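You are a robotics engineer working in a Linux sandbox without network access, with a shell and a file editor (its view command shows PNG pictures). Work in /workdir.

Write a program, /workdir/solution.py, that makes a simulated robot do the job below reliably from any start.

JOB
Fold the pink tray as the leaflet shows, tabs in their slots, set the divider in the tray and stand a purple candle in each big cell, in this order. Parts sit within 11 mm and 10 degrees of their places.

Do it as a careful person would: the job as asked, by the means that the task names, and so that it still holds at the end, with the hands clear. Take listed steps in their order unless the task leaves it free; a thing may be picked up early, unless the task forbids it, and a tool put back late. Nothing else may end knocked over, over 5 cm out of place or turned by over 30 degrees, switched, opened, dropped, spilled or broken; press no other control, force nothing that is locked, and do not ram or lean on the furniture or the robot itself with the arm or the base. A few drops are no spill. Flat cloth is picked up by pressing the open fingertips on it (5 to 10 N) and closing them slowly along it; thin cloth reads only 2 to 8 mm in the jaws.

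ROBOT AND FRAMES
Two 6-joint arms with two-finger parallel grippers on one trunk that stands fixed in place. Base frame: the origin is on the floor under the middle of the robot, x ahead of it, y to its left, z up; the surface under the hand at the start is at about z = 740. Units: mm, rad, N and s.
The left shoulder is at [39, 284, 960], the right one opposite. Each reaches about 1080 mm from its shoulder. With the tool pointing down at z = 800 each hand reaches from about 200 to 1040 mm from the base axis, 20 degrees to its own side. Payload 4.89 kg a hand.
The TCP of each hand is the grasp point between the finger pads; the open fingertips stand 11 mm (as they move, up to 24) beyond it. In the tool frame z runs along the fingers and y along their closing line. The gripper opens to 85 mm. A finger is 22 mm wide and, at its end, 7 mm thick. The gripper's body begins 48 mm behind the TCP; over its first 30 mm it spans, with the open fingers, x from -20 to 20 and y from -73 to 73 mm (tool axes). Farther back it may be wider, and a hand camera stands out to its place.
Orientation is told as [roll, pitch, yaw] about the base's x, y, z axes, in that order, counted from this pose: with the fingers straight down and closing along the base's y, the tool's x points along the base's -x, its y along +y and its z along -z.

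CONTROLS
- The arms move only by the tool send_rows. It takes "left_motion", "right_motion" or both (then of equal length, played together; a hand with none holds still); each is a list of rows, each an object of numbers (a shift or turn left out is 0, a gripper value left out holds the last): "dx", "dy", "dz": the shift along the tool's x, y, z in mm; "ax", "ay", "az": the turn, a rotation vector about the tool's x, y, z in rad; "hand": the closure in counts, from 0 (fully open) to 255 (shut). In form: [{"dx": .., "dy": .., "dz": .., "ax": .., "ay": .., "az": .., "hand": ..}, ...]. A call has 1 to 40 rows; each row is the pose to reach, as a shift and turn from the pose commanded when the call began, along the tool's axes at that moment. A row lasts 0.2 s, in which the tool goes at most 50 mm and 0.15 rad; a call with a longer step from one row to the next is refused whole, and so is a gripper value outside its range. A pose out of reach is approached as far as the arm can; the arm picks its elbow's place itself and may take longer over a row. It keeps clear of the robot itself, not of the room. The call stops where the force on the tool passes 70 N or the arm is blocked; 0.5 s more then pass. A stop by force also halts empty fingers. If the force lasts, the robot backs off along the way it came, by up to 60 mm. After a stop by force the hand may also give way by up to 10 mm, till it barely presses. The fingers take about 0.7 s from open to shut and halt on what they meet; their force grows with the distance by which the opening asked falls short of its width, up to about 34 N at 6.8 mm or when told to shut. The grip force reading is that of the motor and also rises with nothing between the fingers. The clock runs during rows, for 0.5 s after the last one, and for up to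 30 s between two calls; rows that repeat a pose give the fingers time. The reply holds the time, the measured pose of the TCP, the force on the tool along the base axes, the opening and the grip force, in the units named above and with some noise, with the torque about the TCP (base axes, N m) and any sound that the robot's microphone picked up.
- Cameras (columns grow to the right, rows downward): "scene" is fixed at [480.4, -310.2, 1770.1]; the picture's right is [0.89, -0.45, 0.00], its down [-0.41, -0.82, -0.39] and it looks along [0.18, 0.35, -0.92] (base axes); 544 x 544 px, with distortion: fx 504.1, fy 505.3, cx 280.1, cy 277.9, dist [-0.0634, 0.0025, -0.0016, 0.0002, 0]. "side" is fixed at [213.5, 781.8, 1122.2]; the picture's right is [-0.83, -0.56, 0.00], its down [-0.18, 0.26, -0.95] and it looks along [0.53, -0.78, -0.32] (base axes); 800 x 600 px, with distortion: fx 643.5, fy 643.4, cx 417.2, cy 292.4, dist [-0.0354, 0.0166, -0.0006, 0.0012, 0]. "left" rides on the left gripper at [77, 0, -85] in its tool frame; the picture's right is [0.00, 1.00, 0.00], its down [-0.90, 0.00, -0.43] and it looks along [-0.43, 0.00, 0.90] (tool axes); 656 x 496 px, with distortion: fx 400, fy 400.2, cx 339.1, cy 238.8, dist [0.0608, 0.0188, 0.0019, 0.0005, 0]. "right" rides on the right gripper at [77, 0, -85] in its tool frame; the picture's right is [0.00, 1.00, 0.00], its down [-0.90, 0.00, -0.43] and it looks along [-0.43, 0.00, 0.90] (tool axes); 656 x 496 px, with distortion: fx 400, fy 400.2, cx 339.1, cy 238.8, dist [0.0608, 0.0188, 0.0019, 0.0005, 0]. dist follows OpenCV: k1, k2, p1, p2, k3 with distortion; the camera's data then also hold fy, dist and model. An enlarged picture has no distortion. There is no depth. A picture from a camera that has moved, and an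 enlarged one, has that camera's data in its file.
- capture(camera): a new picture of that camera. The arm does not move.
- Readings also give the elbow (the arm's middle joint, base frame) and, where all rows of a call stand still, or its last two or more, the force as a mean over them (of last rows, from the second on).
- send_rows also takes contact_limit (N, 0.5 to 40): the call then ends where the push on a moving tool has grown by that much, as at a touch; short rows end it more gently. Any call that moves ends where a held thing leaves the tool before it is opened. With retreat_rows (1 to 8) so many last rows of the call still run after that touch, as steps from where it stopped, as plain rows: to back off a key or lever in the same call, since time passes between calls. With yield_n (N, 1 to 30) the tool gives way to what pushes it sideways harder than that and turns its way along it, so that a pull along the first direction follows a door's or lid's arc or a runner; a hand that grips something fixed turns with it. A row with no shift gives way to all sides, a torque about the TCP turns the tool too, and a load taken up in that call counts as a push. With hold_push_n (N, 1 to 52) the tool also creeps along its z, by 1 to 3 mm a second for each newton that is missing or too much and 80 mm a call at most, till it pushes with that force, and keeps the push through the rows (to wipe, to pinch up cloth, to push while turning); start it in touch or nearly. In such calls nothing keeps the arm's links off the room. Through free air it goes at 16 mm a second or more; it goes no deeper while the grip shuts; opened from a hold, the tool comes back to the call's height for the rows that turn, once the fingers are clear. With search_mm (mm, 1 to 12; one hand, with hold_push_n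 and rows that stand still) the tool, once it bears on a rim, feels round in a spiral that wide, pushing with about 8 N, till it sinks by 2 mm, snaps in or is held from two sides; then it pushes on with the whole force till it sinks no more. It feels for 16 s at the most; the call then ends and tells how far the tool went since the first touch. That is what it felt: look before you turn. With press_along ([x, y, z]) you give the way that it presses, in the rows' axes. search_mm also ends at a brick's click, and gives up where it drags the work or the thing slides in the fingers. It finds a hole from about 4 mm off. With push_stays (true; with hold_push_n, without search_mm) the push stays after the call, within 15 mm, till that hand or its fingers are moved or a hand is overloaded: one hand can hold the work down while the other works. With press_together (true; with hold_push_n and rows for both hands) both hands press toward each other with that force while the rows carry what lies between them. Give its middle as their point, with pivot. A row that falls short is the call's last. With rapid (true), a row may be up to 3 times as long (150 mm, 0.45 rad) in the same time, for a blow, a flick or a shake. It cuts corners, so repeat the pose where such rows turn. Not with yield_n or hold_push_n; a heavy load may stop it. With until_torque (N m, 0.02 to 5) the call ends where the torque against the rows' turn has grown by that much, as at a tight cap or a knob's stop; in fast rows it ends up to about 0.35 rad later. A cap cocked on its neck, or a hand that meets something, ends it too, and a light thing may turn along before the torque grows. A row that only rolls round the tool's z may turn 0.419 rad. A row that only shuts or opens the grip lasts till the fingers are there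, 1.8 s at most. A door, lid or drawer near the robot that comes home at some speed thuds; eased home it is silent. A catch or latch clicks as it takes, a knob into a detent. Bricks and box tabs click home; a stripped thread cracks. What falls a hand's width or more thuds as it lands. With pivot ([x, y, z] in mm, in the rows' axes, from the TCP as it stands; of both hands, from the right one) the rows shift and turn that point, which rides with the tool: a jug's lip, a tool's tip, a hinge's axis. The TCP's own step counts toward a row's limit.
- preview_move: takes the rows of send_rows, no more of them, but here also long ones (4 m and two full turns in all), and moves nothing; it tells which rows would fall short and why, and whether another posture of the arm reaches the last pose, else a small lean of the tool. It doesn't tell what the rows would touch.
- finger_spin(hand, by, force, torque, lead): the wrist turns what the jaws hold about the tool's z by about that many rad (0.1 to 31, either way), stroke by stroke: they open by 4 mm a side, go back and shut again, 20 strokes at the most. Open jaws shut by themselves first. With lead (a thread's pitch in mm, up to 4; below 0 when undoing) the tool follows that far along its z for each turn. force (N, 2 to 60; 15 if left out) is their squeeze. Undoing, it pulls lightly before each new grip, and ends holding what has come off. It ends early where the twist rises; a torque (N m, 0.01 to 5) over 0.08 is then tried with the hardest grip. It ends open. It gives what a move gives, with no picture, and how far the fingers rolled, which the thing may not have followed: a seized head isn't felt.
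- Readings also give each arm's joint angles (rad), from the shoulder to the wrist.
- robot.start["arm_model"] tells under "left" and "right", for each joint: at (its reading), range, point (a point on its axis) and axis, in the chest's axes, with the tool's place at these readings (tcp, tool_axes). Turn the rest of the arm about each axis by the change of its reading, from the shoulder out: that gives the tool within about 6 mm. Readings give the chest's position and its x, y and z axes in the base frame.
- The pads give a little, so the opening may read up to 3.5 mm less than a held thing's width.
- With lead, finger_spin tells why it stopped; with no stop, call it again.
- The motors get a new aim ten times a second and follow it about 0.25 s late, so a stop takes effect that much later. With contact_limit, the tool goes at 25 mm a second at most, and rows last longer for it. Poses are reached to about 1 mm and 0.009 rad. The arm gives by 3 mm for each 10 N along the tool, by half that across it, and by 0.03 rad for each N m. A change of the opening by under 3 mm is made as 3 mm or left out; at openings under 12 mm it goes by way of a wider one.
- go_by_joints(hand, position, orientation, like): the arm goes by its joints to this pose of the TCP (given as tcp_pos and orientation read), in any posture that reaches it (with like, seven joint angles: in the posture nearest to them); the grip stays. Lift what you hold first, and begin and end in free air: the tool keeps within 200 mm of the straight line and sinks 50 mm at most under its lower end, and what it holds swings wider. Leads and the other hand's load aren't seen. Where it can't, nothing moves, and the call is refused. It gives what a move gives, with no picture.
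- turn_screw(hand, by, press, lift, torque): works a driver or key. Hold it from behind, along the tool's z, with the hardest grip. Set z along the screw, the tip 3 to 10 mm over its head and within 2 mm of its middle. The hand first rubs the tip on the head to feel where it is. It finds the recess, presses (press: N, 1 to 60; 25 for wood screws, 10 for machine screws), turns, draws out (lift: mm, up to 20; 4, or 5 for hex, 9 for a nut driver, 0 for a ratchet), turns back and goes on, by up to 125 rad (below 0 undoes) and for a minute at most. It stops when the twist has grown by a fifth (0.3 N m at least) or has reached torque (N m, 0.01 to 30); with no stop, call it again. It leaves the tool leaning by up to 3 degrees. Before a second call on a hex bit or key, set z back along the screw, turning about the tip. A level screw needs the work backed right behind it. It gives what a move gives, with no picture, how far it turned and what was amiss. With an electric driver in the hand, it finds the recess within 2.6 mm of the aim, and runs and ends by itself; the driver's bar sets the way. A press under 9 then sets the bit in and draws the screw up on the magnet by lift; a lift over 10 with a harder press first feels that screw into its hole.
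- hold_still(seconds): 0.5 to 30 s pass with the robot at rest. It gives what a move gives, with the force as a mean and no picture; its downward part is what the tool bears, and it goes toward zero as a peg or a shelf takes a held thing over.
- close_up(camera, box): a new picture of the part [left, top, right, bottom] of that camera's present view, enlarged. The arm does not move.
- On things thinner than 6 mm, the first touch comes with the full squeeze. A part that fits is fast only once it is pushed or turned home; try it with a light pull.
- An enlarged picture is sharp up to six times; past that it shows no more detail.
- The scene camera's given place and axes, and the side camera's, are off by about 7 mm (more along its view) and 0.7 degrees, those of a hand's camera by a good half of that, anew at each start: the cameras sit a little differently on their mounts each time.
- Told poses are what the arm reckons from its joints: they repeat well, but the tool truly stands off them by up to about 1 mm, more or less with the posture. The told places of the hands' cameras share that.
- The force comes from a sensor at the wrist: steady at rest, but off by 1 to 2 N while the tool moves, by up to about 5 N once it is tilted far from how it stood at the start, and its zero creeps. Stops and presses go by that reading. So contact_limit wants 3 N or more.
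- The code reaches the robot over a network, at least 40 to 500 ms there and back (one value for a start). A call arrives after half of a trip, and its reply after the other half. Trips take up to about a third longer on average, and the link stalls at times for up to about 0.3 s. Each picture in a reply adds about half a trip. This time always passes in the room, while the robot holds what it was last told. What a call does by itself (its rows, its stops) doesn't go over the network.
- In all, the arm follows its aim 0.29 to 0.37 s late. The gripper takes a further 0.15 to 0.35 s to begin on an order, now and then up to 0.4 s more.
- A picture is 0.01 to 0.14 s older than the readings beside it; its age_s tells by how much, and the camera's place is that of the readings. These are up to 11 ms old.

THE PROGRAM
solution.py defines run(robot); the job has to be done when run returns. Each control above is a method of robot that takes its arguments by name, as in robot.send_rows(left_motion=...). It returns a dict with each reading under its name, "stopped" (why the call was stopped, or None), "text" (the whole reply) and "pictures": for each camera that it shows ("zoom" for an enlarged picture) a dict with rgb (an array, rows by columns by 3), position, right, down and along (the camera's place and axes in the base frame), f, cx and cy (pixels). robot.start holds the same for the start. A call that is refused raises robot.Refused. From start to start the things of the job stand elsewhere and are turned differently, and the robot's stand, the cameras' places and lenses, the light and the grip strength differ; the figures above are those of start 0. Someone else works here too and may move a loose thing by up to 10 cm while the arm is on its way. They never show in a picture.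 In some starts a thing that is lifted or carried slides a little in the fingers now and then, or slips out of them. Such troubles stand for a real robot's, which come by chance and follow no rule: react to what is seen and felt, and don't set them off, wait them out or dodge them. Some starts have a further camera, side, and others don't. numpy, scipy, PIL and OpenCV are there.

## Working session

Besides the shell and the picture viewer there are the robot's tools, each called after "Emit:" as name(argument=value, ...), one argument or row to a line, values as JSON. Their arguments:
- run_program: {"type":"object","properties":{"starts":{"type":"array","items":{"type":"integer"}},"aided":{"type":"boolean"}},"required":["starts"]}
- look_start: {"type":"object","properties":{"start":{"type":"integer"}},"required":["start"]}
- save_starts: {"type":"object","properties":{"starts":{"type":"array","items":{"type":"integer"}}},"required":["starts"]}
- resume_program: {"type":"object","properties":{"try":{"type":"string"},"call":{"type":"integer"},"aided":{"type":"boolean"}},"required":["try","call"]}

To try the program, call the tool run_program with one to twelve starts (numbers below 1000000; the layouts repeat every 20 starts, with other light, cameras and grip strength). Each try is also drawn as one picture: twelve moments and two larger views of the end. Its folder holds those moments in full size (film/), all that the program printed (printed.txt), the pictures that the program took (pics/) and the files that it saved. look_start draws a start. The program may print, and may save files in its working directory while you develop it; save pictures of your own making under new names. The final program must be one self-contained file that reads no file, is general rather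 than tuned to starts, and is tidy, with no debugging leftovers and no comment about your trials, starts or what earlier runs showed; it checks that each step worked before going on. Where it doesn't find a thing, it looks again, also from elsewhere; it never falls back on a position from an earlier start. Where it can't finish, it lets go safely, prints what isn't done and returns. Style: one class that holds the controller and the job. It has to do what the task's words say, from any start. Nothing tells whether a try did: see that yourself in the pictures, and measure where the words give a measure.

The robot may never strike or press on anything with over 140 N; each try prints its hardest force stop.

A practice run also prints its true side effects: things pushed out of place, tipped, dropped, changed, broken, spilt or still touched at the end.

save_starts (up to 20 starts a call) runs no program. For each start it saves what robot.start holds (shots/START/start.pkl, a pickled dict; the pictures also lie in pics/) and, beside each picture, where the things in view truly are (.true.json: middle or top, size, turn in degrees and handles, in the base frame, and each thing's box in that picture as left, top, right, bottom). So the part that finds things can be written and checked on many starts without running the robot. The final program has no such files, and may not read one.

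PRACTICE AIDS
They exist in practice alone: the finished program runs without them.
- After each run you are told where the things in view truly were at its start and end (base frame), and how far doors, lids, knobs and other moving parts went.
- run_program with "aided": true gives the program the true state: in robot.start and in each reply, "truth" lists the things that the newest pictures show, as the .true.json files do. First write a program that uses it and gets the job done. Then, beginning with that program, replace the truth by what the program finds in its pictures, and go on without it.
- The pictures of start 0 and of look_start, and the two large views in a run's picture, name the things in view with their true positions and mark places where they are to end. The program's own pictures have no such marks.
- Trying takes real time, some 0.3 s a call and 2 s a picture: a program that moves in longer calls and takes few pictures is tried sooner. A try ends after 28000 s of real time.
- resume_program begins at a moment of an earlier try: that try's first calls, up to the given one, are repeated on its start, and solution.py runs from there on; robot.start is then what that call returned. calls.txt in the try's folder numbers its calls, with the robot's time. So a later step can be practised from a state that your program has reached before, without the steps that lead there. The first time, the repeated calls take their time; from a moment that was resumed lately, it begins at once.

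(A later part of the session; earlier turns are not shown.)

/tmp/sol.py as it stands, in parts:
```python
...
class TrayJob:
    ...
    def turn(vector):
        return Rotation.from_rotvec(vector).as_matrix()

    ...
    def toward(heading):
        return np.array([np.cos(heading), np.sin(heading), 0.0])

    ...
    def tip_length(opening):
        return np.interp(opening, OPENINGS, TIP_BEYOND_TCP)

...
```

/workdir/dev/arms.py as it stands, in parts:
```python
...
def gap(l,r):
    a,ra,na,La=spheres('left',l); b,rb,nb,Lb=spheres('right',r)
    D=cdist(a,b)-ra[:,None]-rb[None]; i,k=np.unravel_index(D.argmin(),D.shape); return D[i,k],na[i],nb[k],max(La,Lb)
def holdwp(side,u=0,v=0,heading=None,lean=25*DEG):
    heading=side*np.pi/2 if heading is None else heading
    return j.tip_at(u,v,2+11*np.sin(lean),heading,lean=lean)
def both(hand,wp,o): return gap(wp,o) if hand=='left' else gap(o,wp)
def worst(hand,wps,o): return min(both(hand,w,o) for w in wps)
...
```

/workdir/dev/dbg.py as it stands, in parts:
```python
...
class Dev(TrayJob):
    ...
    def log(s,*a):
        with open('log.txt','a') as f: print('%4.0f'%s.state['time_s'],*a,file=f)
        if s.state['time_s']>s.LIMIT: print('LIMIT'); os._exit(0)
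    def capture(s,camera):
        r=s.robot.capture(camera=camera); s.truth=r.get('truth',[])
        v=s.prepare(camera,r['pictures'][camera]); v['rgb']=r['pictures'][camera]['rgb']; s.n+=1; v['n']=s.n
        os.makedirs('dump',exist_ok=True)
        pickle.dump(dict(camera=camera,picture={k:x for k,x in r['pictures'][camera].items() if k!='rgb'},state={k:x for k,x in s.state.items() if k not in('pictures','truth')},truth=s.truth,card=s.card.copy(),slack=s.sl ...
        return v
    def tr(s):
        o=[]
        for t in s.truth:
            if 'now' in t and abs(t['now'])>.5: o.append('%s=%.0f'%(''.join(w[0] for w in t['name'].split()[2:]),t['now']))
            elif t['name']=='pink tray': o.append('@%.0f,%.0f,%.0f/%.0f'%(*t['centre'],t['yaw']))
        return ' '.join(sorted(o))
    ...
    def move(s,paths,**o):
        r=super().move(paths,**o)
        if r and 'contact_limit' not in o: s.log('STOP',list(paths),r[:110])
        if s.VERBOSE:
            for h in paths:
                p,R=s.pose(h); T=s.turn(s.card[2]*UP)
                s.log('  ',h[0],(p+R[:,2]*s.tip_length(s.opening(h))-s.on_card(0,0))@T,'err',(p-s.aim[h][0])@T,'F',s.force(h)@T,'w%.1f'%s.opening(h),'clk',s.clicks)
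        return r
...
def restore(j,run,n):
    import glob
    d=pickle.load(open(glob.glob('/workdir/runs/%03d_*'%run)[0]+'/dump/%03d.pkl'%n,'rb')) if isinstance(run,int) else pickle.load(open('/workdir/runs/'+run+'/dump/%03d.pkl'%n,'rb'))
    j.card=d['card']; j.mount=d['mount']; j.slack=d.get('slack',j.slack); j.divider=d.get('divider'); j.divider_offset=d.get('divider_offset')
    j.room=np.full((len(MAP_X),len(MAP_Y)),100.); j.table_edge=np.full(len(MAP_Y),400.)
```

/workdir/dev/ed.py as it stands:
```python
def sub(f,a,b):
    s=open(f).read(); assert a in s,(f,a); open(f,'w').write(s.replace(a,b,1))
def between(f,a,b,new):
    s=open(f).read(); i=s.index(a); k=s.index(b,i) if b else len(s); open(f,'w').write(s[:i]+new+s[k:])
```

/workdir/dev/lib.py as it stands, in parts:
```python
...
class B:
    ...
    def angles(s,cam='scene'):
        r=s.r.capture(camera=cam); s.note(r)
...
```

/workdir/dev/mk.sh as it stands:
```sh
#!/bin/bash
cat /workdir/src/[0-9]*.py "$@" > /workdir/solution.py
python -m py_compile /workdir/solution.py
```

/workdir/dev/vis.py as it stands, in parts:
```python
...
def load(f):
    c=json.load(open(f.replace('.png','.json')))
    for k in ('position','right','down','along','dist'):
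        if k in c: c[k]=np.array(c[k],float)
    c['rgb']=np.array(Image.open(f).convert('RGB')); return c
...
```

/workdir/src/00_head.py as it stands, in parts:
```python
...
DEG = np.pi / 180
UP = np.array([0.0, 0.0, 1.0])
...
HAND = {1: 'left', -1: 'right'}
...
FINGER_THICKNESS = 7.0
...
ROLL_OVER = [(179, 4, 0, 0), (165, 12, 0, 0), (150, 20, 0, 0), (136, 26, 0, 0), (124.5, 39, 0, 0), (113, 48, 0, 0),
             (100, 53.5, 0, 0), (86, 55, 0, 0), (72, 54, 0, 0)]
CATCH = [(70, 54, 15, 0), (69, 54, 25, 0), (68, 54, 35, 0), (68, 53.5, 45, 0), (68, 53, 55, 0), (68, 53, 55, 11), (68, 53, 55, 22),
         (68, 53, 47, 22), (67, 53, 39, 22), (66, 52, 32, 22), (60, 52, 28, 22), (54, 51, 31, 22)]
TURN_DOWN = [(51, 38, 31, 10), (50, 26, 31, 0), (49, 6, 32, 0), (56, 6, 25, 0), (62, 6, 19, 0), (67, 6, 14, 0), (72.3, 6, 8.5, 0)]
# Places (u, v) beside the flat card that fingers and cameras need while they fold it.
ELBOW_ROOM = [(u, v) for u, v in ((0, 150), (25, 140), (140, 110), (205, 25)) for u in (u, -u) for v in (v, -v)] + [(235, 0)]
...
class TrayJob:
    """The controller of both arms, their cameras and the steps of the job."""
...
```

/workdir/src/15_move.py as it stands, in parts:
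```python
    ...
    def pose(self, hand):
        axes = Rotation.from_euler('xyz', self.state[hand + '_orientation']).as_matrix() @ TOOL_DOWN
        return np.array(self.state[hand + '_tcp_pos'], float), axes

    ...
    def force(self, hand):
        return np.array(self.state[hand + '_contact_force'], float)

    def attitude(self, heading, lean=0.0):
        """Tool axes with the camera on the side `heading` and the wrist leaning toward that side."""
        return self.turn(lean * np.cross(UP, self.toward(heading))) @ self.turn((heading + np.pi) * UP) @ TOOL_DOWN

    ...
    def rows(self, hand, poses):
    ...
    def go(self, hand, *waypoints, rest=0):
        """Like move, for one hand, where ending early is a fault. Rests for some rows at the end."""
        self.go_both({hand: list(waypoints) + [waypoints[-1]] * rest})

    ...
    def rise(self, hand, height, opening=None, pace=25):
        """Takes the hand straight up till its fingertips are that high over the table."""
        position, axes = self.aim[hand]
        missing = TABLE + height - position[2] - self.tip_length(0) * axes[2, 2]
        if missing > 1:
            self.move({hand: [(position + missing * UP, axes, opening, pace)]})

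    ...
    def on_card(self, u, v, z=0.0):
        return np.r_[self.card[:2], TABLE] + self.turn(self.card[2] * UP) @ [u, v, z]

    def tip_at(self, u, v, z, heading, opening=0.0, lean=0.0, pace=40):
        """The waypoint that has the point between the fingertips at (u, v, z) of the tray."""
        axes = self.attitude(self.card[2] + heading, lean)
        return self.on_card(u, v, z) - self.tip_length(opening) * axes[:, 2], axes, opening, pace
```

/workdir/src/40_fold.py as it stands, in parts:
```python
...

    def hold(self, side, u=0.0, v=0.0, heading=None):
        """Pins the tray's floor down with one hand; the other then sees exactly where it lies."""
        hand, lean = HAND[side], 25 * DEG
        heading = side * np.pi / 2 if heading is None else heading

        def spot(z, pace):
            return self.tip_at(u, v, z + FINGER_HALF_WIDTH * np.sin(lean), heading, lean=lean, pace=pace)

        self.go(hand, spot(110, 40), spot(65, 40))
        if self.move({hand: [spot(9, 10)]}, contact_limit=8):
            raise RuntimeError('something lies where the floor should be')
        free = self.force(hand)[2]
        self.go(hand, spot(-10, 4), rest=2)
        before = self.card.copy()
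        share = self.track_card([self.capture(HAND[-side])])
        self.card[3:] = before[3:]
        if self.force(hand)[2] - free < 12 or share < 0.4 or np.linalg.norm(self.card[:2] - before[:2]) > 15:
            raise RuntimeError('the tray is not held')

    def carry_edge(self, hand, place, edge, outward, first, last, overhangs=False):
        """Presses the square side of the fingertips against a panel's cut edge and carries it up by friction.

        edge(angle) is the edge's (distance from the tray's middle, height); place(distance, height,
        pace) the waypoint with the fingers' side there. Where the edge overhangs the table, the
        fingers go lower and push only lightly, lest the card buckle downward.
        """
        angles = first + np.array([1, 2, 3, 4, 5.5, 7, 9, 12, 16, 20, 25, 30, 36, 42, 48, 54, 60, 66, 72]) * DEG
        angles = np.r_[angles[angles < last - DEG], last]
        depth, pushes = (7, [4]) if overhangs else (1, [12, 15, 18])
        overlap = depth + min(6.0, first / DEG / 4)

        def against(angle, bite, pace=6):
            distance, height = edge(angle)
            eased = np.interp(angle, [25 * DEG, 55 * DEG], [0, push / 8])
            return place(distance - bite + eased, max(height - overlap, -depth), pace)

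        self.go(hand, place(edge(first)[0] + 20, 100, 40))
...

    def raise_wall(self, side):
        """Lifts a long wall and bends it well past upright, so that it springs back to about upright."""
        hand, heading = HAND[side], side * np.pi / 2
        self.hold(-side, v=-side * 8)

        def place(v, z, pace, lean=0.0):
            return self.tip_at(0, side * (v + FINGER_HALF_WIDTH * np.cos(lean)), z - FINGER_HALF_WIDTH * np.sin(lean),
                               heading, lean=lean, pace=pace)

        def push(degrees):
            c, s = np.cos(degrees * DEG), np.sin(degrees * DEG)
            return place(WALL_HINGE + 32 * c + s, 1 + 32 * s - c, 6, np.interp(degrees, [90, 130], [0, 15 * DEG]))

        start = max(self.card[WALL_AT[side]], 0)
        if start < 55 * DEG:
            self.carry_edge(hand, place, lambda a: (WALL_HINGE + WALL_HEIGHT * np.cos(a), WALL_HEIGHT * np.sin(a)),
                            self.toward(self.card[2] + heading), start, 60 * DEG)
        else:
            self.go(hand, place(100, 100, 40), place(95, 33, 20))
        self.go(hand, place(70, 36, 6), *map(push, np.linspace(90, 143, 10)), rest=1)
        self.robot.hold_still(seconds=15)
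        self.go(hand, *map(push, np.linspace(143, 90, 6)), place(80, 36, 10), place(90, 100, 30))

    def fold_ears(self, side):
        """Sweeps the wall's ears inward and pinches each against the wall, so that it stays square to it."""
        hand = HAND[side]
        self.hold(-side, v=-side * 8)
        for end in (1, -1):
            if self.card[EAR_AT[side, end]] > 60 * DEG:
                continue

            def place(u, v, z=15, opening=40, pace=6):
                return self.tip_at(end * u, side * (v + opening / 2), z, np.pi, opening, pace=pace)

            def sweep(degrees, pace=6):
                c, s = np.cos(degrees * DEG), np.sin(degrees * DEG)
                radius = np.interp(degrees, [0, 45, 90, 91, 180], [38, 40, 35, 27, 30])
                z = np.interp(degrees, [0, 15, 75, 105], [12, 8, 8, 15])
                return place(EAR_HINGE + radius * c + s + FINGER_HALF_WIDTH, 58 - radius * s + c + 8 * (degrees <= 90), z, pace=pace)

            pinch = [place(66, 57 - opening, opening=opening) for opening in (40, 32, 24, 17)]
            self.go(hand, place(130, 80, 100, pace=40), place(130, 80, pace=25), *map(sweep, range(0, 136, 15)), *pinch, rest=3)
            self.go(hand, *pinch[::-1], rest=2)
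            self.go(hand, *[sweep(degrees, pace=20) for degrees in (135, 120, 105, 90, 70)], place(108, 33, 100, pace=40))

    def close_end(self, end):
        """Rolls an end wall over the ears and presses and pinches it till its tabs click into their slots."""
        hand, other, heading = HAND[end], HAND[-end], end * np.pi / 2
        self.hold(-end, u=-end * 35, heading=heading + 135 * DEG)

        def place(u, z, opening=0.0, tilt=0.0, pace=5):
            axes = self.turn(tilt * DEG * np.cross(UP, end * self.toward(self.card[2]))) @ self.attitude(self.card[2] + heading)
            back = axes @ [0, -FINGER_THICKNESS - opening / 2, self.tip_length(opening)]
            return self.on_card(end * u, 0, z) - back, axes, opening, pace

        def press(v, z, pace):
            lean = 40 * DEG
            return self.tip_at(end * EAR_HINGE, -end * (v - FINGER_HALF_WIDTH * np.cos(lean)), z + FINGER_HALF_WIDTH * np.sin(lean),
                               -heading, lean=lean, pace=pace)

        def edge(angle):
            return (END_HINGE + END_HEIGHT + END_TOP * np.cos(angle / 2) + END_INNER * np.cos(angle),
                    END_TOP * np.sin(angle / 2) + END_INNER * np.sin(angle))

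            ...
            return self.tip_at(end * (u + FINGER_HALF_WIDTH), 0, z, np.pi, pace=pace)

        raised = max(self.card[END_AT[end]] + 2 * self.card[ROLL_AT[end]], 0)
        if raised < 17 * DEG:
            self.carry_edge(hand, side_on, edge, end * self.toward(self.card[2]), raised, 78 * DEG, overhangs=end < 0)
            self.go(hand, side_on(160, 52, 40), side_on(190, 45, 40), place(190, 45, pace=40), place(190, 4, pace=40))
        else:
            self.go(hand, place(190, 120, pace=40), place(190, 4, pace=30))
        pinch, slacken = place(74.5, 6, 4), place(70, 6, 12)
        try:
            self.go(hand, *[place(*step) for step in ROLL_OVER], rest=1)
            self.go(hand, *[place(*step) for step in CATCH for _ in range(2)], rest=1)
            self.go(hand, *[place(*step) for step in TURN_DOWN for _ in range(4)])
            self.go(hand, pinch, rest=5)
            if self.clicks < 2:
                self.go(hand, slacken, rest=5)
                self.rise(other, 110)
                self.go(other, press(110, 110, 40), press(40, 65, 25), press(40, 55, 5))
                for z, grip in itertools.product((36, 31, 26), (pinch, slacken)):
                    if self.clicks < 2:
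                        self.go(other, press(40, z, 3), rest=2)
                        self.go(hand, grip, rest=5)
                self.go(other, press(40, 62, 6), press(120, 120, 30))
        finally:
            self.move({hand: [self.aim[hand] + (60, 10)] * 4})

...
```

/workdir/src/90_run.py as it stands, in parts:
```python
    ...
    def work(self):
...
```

```bash
cd /workdir; awk '$2>392 && $2<440' runs/046_start14/calls.txt | tr '\n' ';'; awk '$2>468 && $2<484' runs/046_start14/calls.txt | tr '\n' ';'; python - <<'E'
import pickle,glob
for f in sorted(glob.glob('/workdir/runs/046_start14/dump/*.pkl')):
    d=pickle.load(open(f,'rb')); print(f[-7:-4],d['state']['time_s'],d['camera'],d['card'][:3].round(2),end=';')
E
```

```text
162 392.7 s send_rows;163 396.5 s send_rows;164 400.6 s send_rows;165 407.8 s send_rows;166 415.1 s send_rows;167 423.7 s send_rows;168 425.9 s send_rows;169 427.0 s send_rows;170 430.4 s send_rows;171 432.2 s send_rows;172 434.1 s send_rows;173 436.7 s send_rows;174 436.9 s capture;175 437.2 s capture;183 472.3 s send_rows;184 474.7 s send_rows;185 477.2 s send_rows;186 478.8 s send_rows;187 479.8 s send_rows;188 482.3 s send_rows;001 102.0 left [ 6.0105e+02  2.3232e+02 -3.0000e-02];002 102.0 right [ 6.0105e+02  2.3232e+02 -3.0000e-02];003 110.0 left [ 6.0098e+02  2.3230e+02 -3.0000e-02];004 156.7 left [ 6.0138e+02  2.3277e+02 -3.0000e-02];005 156.7 right [ 6.0138e+02  2.3277e+02 -3.0000e-02];006 164.8 left [ 6.0174e+02  2.3194e+02 -3.0000e-02];007 207.9 left [ 6.0230e+02  2.3204e+02 -3.0000e-02];008 207.9 right [ 6.0230e+02  2.3204e+02 -3.0000e-02];009 217.7 right [ 6.0142e+02  2.3090e+02 -2.0000e-02];010 272.6 left [ 6.0097e+02  2.3070e+02 -2.0000e-02];011 272.6 right [ 6.0097e+02  2.3070e+02 -2.0000e-02];012 280.8 right [ 6.0318e+02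  2.3292e+02 -3.0000e-02];013 322.8 left [ 6.0218e+02  2.3219e+02 -2.0000e-02];014 322.8 right [ 6.0218e+02  2.3219e+02 -2.0000e-02];015 330.9 left [ 6.0452e+02  2.3322e+02 -3.0000e-02];016 370.3 left [ 6.0517e+02  2.3350e+02 -3.0000e-02];017 370.3 right [ 6.0517e+02  2.3350e+02 -3.0000e-02];018 379.3 left [ 6.0468e+02  2.3272e+02 -3.0000e-02];019 436.7 left [ 6.0605e+02  2.3206e+02 -3.0000e-02];020 436.7 right [ 6.0605e+02  2.3206e+02 -3.0000e-02];021 445.8 left [ 6.1467e+02  2.3402e+02 -2.0000e-02];022 488.1 left [ 6.1509e+02  2.3342e+02 -3.0000e-02];023 488.1 right [ 6.1509e+02  2.3342e+02 -3.0000e-02];024 497.3 left [ 6.1094e+02  2.3603e+02 -2.0000e-02];025 550.6 left [ 6.1225e+02  2.3621e+02 -4.0000e-02];026 550.6 right [ 6.1225e+02  2.3621e+02 -4.0000e-02];027 559.8 right [ 6.1131e+02  2.3812e+02 -3.0000e-02];028 632.3 left [ 6.1188e+02  2.3832e+02 -2.0000e-02];029 632.3 right [ 6.1188e+02  2.3832e+02 -2.0000e-02];
```

```bash
cd /workdir; cat > /tmp/x.py <<'E'
class Spy:
    def __init__(s,r): s.r=r; s.start=r.start; s.Refused=r.Refused
    def __getattr__(s,k): return getattr(s.r,k)
    def send_rows(s,**k):
        r=s.r.send_rows(**k)
        with open('log.txt','a') as f:
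            for h in k:
                if h.endswith('motion'): print('CALL',h,len(k[h]),{a:round(b,2) for a,b in k[h][0].items()},{a:round(b,2) for a,b in k[h][-1].items()},file=f)
            print(r['text'][:900] if r['stopped'] else '',r['time_s'],'R',r['right_tcp_pos'],r['right_contact_force'],'L',r['left_tcp_pos'],r['left_contact_force'],r['left_grip_width'],file=f)
        return r
def run(robot):
    j=Dev(Spy(robot)); restore(j,'046_start14',19)
    j.log('R',j.pose('right')[0],j.force('right'))
    end=1; heading=np.pi/2; hand='left'
    j.aim['right']=(j.aim['right'][0]-11.1*UP,j.aim['right'][1])
    def place(u, z, opening=0.0, tilt=0.0, pace=5):
        axes = j.turn(tilt * DEG * np.cross(UP, end * j.toward(j.card[2]))) @ j.attitude(j.card[2] + heading)
        back = axes @ [0, -FINGER_THICKNESS - opening / 2, j.tip_length(opening)]
        return j.on_card(end * u, 0, z) - back, axes, opening, pace
    j.aim['left']=place(*CATCH[-1])[:2]
    try:
        j.go(hand, *[place(*step) for step in TURN_DOWN for _ in range(4)])
        j.go(hand, place(74.5,6,4), rest=5)
        j.go(hand, place(70,6,12), rest=5)
    except RuntimeError as e: j.log(e)
    j.capture('right'); j.log(j.tr())
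    p,a=j.aim['right']
    j.log(robot.preview_move(right_motion=j.rows('right',[(p+z*UP,a,None) for z in (30,60,90,120)]))['text'])
    j.rise('right',110); j.log(j.state['text'])
    robot.capture(camera='scene')
E
dev/mk.sh dev/dbg.py /tmp/x.py
```

```text
(no output)
```

Emit:
resume_program(
  try="046_start14",
  call=166,
  aided=true,
)

```text
start 14: the program ran to its end; ended at 429 s after 7 calls; force stops 1, the hardest at 70 N; side effects: market tray right side is still touched; market tray right inner is still touched; picture: runs/047_start14/film.png
truly, at the start (base frame, mm): pink tray middle [702.0, 345.0, 741.0], turned -54.0 degrees; card divider middle [608.0, -24.0, 762.0], turned -76.0 degrees; blossom candle middle [777.0, 89.0, 773.0], turned 27.0 degrees; blossom candle middle [733.0, -7.0, 773.0], turned 120.0 degrees; blossom candle middle [827.0, -121.0, 766.0], turned 22.0 degrees; pink tray left front ear middle [575.0, 385.0, 741.0], turned to -0.0 degrees (shut 90.0, open 0.0); pink tray front wall middle [638.0, 298.0, 741.0], turned to -0.0 degrees (shut 90.0, open 0.0); pink tray left outer wall middle [637.0, 433.0, 741.0], turned to 0.0 degrees (shut 90.0, open 0.0); pink tray left wall top middle [622.0, 454.0, 741.0], turned to -0.0 degrees (shut 90.0, open 0.0); pink tray left inner wall middle [607.0, 474.0, 741.0], turned to -0.0 degrees (shut 90.0, open 0.0); pink tray right front ear middle [703.0, 212.0, 741.0], turned to -0.0 degrees (shut 90.0, open 0.0); candle board middle [714.0, -18.0, 746.0], turned -82.0 degrees; pink tray left back ear middle [701.0, 478.0, 741.0], turned to 0.0 degrees (shut 90.0, open 0.0); pink tray right outer wall middle [767.0, 257.0, 741.0], turned to 0.0 degrees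 (shut 90.0, open 0.0); pink tray back wall middle [766.0, 392.0, 741.0], turned to -0.0 degrees (shut 90.0, open 0.0); pink tray right wall top middle [782.0, 236.0, 741.0], turned to -0.0 degrees (shut 90.0, open 0.0)
truly, at the end (base frame, mm): pink tray middle [609.0, 233.0, 741.0], turned -1.0 degrees; card divider middle [608.0, -24.0, 762.0], turned -76.0 degrees; blossom candle middle [777.0, 89.0, 773.0], turned 27.0 degrees; blossom candle middle [733.0, -7.0, 773.0], turned 120.0 degrees; blossom candle middle [827.0, -121.0, 766.0], turned 22.0 degrees; pink tray right inner wall middle [687.0, 231.0, 768.0], turned to 124.8 degrees (shut 90.0, open 0.0); pink tray right outer wall middle [694.0, 231.0, 765.0], turned to 90.4 degrees (shut 90.0, open 0.0); pink tray right wall top middle [692.0, 231.0, 790.0], turned to 46.6 degrees (shut 90.0, open 0.0); pink tray right front ear middle [691.0, 196.0, 766.0], turned to 89.8 degrees (shut 90.0, open 0.0); pink tray right back ear middle [693.0, 266.0, 766.0], turned to 89.8 degrees (shut 90.0, open 0.0); pink tray left front ear middle [522.0, 199.0, 766.0], turned to 84.8 degrees (shut 90.0, open 0.0); pink tray left back ear middle [524.0, 270.0, 766.0], turned to 86.0 degrees (shut 90.0, open 0.0); pink tray front wall middle [607.0, 173.0, 764.0], turned to 82.1 degrees (shut 90.0, open 0.0); pink tray back wall middle [610.0, 292.0, 764.0], turned to 82.1 degrees (shut 90.0, open 0.0); pink tray left outer wall middle [499.0, 235.0, 741.0], turned to 0.5 degrees (shut 90.0, open 0.0); pink tray left wall top middle [473.0, 236.0, 741.0], turned to -0.0 degrees (shut 90.0, open 0.0)
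truly, parts that move: pink tray left front ear turns from 90 (shut) to 0 (open) degrees: -0 at the start, -0.3 to 152.5 on the way, 84.8 at the end; pink tray front wall turns from 90 (shut) to 0 (open) degrees: -0 at the start, -0 to 137.1 on the way, 82.1 at the end; pink tray left outer wall turns from 90 (shut) to 0 (open) degrees: 0 at the start, 0 to 1.3 on the way, 0.5 at the end; pink tray left wall top turns from 90 (shut) to 0 (open) degrees: -0 at the start, -0 to -0 on the way, -0 at the end; pink tray left inner wall turns from 90 (shut) to 0 (open) degrees: -0 at the start, -0 to -0 on the way, 0 at the end; pink tray right front ear turns from 90 (shut) to 0 (open) degrees: -0 at the start, -0.3 to 156.2 on the way, 89.8 at the end; pink tray left back ear turns from 90 (shut) to 0 (open) degrees: 0 at the start, -2.5 to 154.1 on the way, 86 at the end; pink tray right outer wall turns from 90 (shut) to 0 (open) degrees: 0 at the start, -0.1 to 90.5 on the way, 90.4 at the end
```

```bash
cd /workdir; cut -c1-900 $(ls -d runs/* | tail -1)/log.txt | grep -v 'joint angles\|elbow\|chest\|orientation\|moment'
```

```text
 415 R [563.  227.5 767.4] [-3.3 -1.5 21.4]
CALL left_motion 34 {'dx': 0.0, 'dy': -1.63, 'dz': 4.5, 'ax': -0.1, 'ay': -0.0, 'az': -0.0, 'hand': 162.27} {'dx': 0.0, 'dy': 12.72, 'dz': 31.61, 'ax': -0.38, 'ay': -0.0, 'az': 0.0, 'hand': 229.74}
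 423.7 R [564.4, 227.5, 768.2] [-1.0, -1.3, 22.6] L [689.5, 230.4, 770.7] [0.7, 0.8, -0.5] 7.1
CALL left_motion 6 {'dx': -0.0, 'dy': -0.05, 'dz': 0.06, 'ax': 0.0, 'ay': 0.0, 'az': 0.0, 'hand': 243.11} {'dx': -0.0, 'dy': -0.05, 'dz': 0.06, 'ax': 0.0, 'ay': 0.0, 'az': 0.0, 'hand': 243.11}
 425.9 R [564.3, 227.5, 768.2] [-0.7, -1.0, 22.4] L [689.8, 230.4, 770.5] [-0.1, 0.0, -1.4] 6.5
CALL left_motion 6 {'dx': 0.0, 'dy': -0.5, 'dz': -0.11, 'ax': 0.0, 'ay': 0.0, 'az': 0.0, 'hand': 219.34} {'dx': 0.0, 'dy': -0.5, 'dz': -0.11, 'ax': 0.0, 'ay': 0.0, 'az': 0.0, 'hand': 219.34}
time_s: 427.0
left_tcp_pos: [690.2, 230.3, 771.5]
left_contact_force: [-0.1, 0.5, 1.1]
left_grip_width: 12.1
left_finger_force: 1.1
right_tcp_pos: [563.9, 227.6, 768.0]
right_contact_force: [-1.7, -0.5, 4.0]
right_grip_width: 0.0
right_finger_force: 33.0
left joints allow a turn about the tool's z of: [1.396, -4.538]
stops so far: 1, the hardest at 70 N
stopped in row 1 (right hand): the force on the tool passed its limit a 427.0 R [563.9, 227.6, 768.0] [-1.7, -0.5, 4.0] L [690.2, 230.3, 771.5] [-0.1, 0.5, 1.1] 12.1
 427 STOP ['left'] stopped in row 1 (right hand): the force on the tool passed its limit at 70 N (the readings are from after the
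 427 stopped in row 1 (right hand): the force on the tool passed its limit at 70 N (the readings are from after the stop); the commanded pose is now the measured one
 427 @609,233,741/-2 bw=82 fw=82 lbe=86 lfe=85 rbe=90 rfe=90 riw=125 row=90 rwt=46
 427 right hand would fall short: row 3, 4 (row 3: the arm would meet the other arm; short by 16.0 mm and 0.0 rad; no clear posture reaches the last pose from here; it does with the tool turned by [0.489, -0.035, 0.157] rad about the base axes)
CALL right_motion 5 {'dx': -8.96, 'dy': 0.0, 'dz': -18.69, 'ax': -0.0, 'ay': -0.0, 'az': 0.0} {'dx': -44.8, 'dy': 0.0, 'dz': -93.46, 'ax': -0.0, 'ay': -0.0, 'az': 0.0}
 429.1 R [563.7, 227.3, 839.8] [-0.5, 0.1, 1.3] L [689.7, 230.2, 770.5] [-0.9, 0.1, -0.1] 12.1
 429 STOP ['right'] a pose was out of reach
 429 time_s: 429.1
left_tcp_pos: [689.7, 230.2, 770.5]
left_contact_force: [-0.9, 0.1, -0.1]
left_grip_width: 12.1
left_finger_force: 0.5
right_tcp_pos: [563.7, 227.3, 839.8]
right_contact_force: [-0.5, 0.1, 1.3]
right_grip_width: 0.0
right_finger_force: 34.7
right hand out of reach, approached as far as the arm can: row 4 (row 4: the arm would meet the other arm; short by 10.0 mm and 0.0 rad)
right joints allow a turn about the tool's z of: [2.443, -2.443]
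stops so far: 1, the hardest at 70 N
```

```bash
cd /workdir; cat > /tmp/c.py <<'E'
import sys; sys.path.insert(0,'/workdir/dev')
from arms import *
def place(end,u,z,opening=0.,tilt=0.):
    axes = j.turn(tilt * DEG * np.cross(UP, end * j.toward(j.card[2]))) @ j.attitude(j.card[2] + end*np.pi/2)
    return j.on_card(end * u, 0, z) - axes @ [0, -FINGER_THICKNESS - opening / 2, j.tip_length(opening)], axes, opening, 5
j.card[:3]=606,232,-1.7*DEG
L=(np.array([689.7, 230.2, 770.5]),j.attitude(j.card[2]+np.pi/2),12,0)
for z in (768,800,840,850,871):
    print(z,gap(L,(np.array([563.7,227.3,z]),j.attitude(j.card[2]+225*DEG,25*DEG),0,0)))
for hd,ln,u in ((135,25,35),(135,30,35),(120,30,35),(150,30,35),(135,30,45),(120,30,45),(105,30,45)):
  print('heading',hd,'lean',ln,'u',u)
  for pose in [(592,266,5.5),(605,67,-2),(600,330,0),(560,330,-10),(560,330,12),(560,40,-10),(560,40,12)]:
    j.card[:3]=pose[0],pose[1],pose[2]*DEG; o=[]
    for end in (1,-1):
        h=holdwp(-end,u=-end*u,heading=end*np.pi/2+hd*DEG,lean=ln*DEG)
        g=worst(HAND[end],[place(end,*s) for s in ROLL_OVER[6:]+CATCH[::2]+TURN_DOWN[:3]],h); o.append('end%d %.0f %s/%s'%(end,*g[:3]))
        g=both(HAND[end],place(end,49,6,32),(h[0]+52*UP,)+h[1:]); o.append('up %.0f %s/%s'%g[:3])
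    print('   ',pose,' | '.join(o))
E
dev/mk.sh; python /tmp/c.py
```

```text
768 (np.float64(36.21759309997364), 'w2', 'w3', np.float64(616.2393411291959))
800 (np.float64(22.68423514674491), 'w2', 'w3', np.float64(616.2895276025939))
840 (np.float64(5.839627183508156), 'w2', 'w3', np.float64(618.6841699762748))
850 (np.float64(1.5885228811511638), 'w2', 'w3', np.float64(619.6849459732607))
871 (np.float64(-5.11562277380709), 'w2', 'gbase', np.float64(622.3046082489267))
heading 135 lean 25 u 35
    (592, 266, 5.5) end1 28 body/body2 | up 13 w2/w3 | end-1 27 w2/w3 | up 29 finger/body
    (605, 67, -2) end1 28 body/body2 | up 29 body/finger | end-1 28 body2/body | up 29 finger/body
    (600, 330, 0) end1 18 w2/w3 | up -4 w2/w3 | end-1 16 w2/w3 | up 29 finger/body
    (560, 330, -10) end1 9 w2/w3 | up -13 w2/w3 | end-1 13 w2/w3 | up 28 w2/w3
    (560, 330, 12) end1 28 body/body2 | up 12 w2/w3 | end-1 25 w2/w3 | up 29 finger/body
    (560, 40, -10) end1 28 body/body2 | up 24 w2/body2 | end-1 28 body2/body | up 29 finger/body
    (560, 40, 12) end1 28 body/body2 | up 29 body/finger | end-1 28 body2/body | up 29 finger/body
heading 135 lean 30 u 35
    (592, 266, 5.5) end1 35 body/finger | up 29 w2/w3 | end-1 35 finger/body | up 33 finger/body
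    (605, 67, -2) end1 35 body/finger | up 33 body/finger | end-1 35 finger/body | up 33 finger/body
    (600, 330, 0) end1 35 body/finger | up 13 w2/w3 | end-1 35 finger/body | up 33 finger/body
    (560, 330, -10) end1 30 w2/w3 | up 4 w2/w3 | end-1 35 finger/body | up 33 finger/body
    (560, 330, 12) end1 35 body/finger | up 28 w2/w3 | end-1 35 finger/body | up 33 finger/body
    (560, 40, -10) end1 35 body/finger | up 33 body/finger | end-1 35 finger/body | up 33 finger/body
    (560, 40, 12) end1 35 body/finger | up 33 body/finger | end-1 35 finger/body | up 33 finger/body
heading 120 lean 30 u 35
    (592, 266, 5.5) end1 44 body/finger | up 25 w2/w3 | end-1 44 finger/body | up 35 finger/body
    (605, 67, -2) end1 44 body/finger | up 35 body/finger | end-1 44 finger/body | up 35 finger/body
    (600, 330, 0) end1 39 w2/w3 | up 13 w2/w3 | end-1 44 finger/body | up 35 finger/body
    (560, 330, -10) end1 34 w2/w3 | up 9 w2/w3 | end-1 44 finger/body | up 35 finger/body
    (560, 330, 12) end1 44 body/finger | up 24 w2/w3 | end-1 44 finger/body | up 35 finger/body
    (560, 40, -10) end1 44 body/finger | up 33 w2/body2 | end-1 44 finger/body | up 35 finger/body
    (560, 40, 12) end1 44 body/finger | up 35 body/finger | end-1 44 finger/body | up 35 finger/body
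heading 150 lean 30 u 35
    (592, 266, 5.5) end1 25 body/body | up 26 body/finger | end-1 25 body/body | up 26 finger/body
    (605, 67, -2) end1 25 body/body | up 26 body/finger | end-1 25 body/body | up 26 finger/body
    (600, 330, 0) end1 25 body/body | up 14 w2/w3 | end-1 25 body/body | up 26 finger/body
    (560, 330, -10) end1 25 body/body | up 1 w2/w3 | end-1 23 w2/w3 | up 26 finger/body
    (560, 330, 12) end1 25 body/body | up 26 body/finger | end-1 25 body/body | up 26 finger/body
    (560, 40, -10) end1 25 body/body | up 26 body/finger | end-1 25 body/body | up 26 finger/body
    (560, 40, 12) end1 25 body/body | up 26 body/finger | end-1 25 body/body | up 26 finger/body
heading 135 lean 30 u 45
    (592, 266, 5.5) end1 44 body/finger | up 34 w2/w3 | end-1 44 finger/body | up 43 finger/body
    (605, 67, -2) end1 44 body/finger | up 43 body/finger | end-1 44 finger/body | up 43 finger/body
    (600, 330, 0) end1 44 body/finger | up 19 w2/w3 | end-1 44 finger/body | up 43 finger/body
    (560, 330, -10) end1 37 w2/w3 | up 12 w2/w3 | end-1 44 finger/body | up 43 finger/body
    (560, 330, 12) end1 44 body/finger | up 33 w2/w3 | end-1 44 finger/body | up 43 finger/body
    (560, 40, -10) end1 44 body/finger | up 43 body/finger | end-1 44 finger/body | up 43 finger/body
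    (560, 40, 12) end1 44 body/finger | up 43 body/finger | end-1 44 finger/body | up 43 finger/body
heading 120 lean 30 u 45
    (592, 266, 5.5) end1 53 body/finger | up 31 w2/w3 | end-1 53 finger/body | up 44 finger/body
    (605, 67, -2) end1 53 body/finger | up 44 body/finger | end-1 53 finger/body | up 44 finger/body
    (600, 330, 0) end1 46 w2/w3 | up 20 w2/w3 | end-1 53 finger/body | up 44 finger/body
    (560, 330, -10) end1 43 w2/w3 | up 17 w2/body2 | end-1 53 finger/body | up 44 finger/body
    (560, 330, 12) end1 53 body/finger | up 30 w2/w3 | end-1 53 finger/body | up 44 finger/body
    (560, 40, -10) end1 53 body/finger | up 41 w2/body2 | end-1 53 finger/body | up 44 finger/body
    (560, 40, 12) end1 53 body/finger | up 44 body/finger | end-1 53 finger/body | up 44 finger/body
heading 105 lean 30 u 45
    (592, 266, 5.5) end1 54 w2/w3 | up 28 w2/w3 | end-1 60 finger/body | up 45 finger/body
    (605, 67, -2) end1 60 body/finger | up 39 w2/body2 | end-1 60 finger/body | up 45 finger/body
    (600, 330, 0) end1 48 w2/w3 | up 22 w2/w3 | end-1 60 finger/body | up 45 finger/body
    (560, 330, -10) end1 49 w2/w3 | up 22 w2/body2 | end-1 40 fore/w3 | up 45 finger/body
    (560, 330, 12) end1 53 w2/w3 | up 28 w2/w3 | end-1 60 finger/body | up 45 finger/body
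    (560, 40, -10) end1 60 body/finger | up 35 w2/body2 | end-1 60 finger/body | up 45 finger/body
    (560, 40, 12) end1 60 body/finger | up 45 body/finger | end-1 60 finger/body | up 45 finger/body
```

```bash
cd /workdir; python - <<'E'
import sys; sys.path.insert(0,'dev')
from ed import sub,between
sub('src/00_head.py','''TURN_DOWN = [(51, 38, 31, 10), (50, 26, 31, 0), (49, 6, 32, 0), (56, 6, 25, 0), (62, 6, 19, 0), (67, 6, 14, 0), (72.3, 6, 8.5, 0)]
''','''TURN_DOWN = [(51, 38, 31, 10), (50, 26, 31, 0), (49, 6, 32, 0)]
CLOSE_IN = [(56, 6, 25, 0), (62, 6, 19, 0), (66, 6, 15.5, 0), (70, 6, 12, 0)]
''')
sub('src/40_fold.py','''    def hold(self, side, u=0.0, v=0.0, heading=None):''','''    def hold(self, side, u, v, heading, lean=25 * DEG):''')
sub('src/40_fold.py','''        hand, lean = HAND[side], 25 * DEG
        heading = side * np.pi / 2 if heading is None else heading
''','''        hand = HAND[side]
''')
sub('src/40_fold.py','''        self.hold(-side, v=-side * 8)

        def place(v''','''        self.hold(-side, 0, -side * 8, -heading)

        def place(v''')
sub('src/40_fold.py','''        self.hold(-side, v=-side * 8)
''','''        self.hold(-side, 0, -side * 8, -side * np.pi / 2)
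''')
sub('src/40_fold.py','''        self.hold(-end, u=-end * 35, heading=heading + 135 * DEG)
''','''        away = heading + 135 * DEG
        self.hold(-end, -end * 32, 0, away, 30 * DEG)
''')
between('src/40_fold.py',"        pinch, slacken = place(74.5","        finally:",'''        try:
            self.go(hand, *[place(*step) for step in ROLL_OVER], rest=1)
            self.go(hand, *[place(*step) for step in CATCH for _ in range(2)], rest=1)
            self.go(hand, *[place(*step) for step in TURN_DOWN for _ in range(4)])
            self.go(other, *[self.tip_at(-end * u, -end * v, z, away, lean=30 * DEG, pace=pace)
                             for u, v, z, pace in ((32, 0, 12, 5), (32, 0, 62, 20), (70, 70, 110, 30))], press(110, 110, 40))
            self.go(hand, *[place(*step) for step in CLOSE_IN for _ in range(4)])
            self.go(other, press(40, 65, 25), press(40, 55, 5))
            for z, grip in itertools.product((36, 31, 26), (place(74.5, 6, 4), place(*CLOSE_IN[-1]))):
                if self.clicks < 2:
                    self.move({other: [press(40, z, 3)] * 3})
                    self.move({hand: [grip] * 6})
            self.go(other, press(40, 62, 6), press(120, 120, 30))
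''')
between('src/40_fold.py',"        depth, pushes = (7","    def raise_wall",'''        depth, pushes = (7, [4]) if overhangs else (1, [12, 14, 14, 16])

        def against(angle, bite, pace=6):
            distance, height = edge(angle)
            eased = np.interp(angle, [25 * DEG, 55 * DEG], [0, push / 8])
            return place(distance - bite + eased, max(height - min(6.0, first / DEG / 4), 0) - depth, pace)

        self.go(hand, place(edge(first)[0] + 20, 100, 40))
        for push in pushes:
            self.go(hand, place(edge(first)[0] + 7, edge(first)[1] + 10, 30), rest=1)
            free, bite = self.force(hand), push / 3.4
            for _ in range(4):
                self.go(hand, against(first, -6, 3), rest=2)
                if overhangs or first > 2 * DEG or self.force(hand)[2] - free[2] > 1.5:
                    break
                depth += 0.7
            if first > 25 * DEG:
                return self.go(hand, *[against(angle, bite) for angle in angles])
            for _ in range(5):
                self.go(hand, against(first, bite, 2), rest=2)
                missing = push - (self.force(hand) - free) @ outward
                if abs(missing) < 2:
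                    break
                bite += np.clip(missing / 2.6, -2, 2)
            self.go(hand, *[against(angle, bite) for angle in angles[:12]], rest=1)
            if overhangs or (self.force(hand) - free) @ outward > 2.5:
                return self.go(hand, *[against(angle, bite) for angle in angles[12:]])
        raise RuntimeError('the edge slipped off the finger')

''')
E
sed -n '/def carry_edge/,/def raise_wall/p' src/40_fold.py | head -14
cat >> dev/dbg.py <<'E'
_carry=TrayJob.carry_edge
def _vcarry(s,*a,**k):
    s.VERBOSE=True
    try: _carry(s,*a,**k)
    finally: s.VERBOSE=False
Dev.carry_edge=_vcarry
E
cat > /tmp/x.py <<'E'
def run(robot):
    j=Dev(robot); j.LIMIT=1500; j.work()
E
dev/mk.sh dev/dbg.py /tmp/x.py
```

```text
    def carry_edge(self, hand, place, edge, outward, first, last, overhangs=False):
        """Presses the square side of the fingertips against a panel's cut edge and carries it up by friction.

        edge(angle) is the edge's (distance from the tray's middle, height); place(distance, height,
        pace) the waypoint with the fingers' side there. Where the edge overhangs the table, the
        fingers go lower and push only lightly, lest the card buckle downward.
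        """
        angles = first + np.array([1, 2, 3, 4, 5.5, 7, 9, 12, 16, 20, 25, 30, 36, 42, 48, 54, 60, 66, 72]) * DEG
        angles = np.r_[angles[angles < last - DEG], last]
        depth, pushes = (7, [4]) if overhangs else (1, [12, 14, 14, 16])

        def against(angle, bite, pace=6):
            distance, height = edge(angle)
            eased = np.interp(angle, [25 * DEG, 55 * DEG], [0, push / 8])
```

```bash
cd /workdir; ls; ls runs | tail -5; wc -l src/*.py; cat /tmp/x.py; cat dev/mk.sh
```

```text
__pycache__
dev
pics
runs
shots
solution.py
src
start0
043_start14
044_start14
045_start14
046_start14
047_start14
   98 src/00_head.py
   83 src/10_geom.py
  158 src/15_move.py
  284 src/20_see.py
  150 src/30_prepare.py
  188 src/40_fold.py
  286 src/50_pack.py
   58 src/90_run.py
 1305 total
def run(robot):
    j=Dev(robot); j.LIMIT=1500; j.work()
#!/bin/bash
cat /workdir/src/[0-9]*.py "$@" > /workdir/solution.py
python -m py_compile /workdir/solution.py
```

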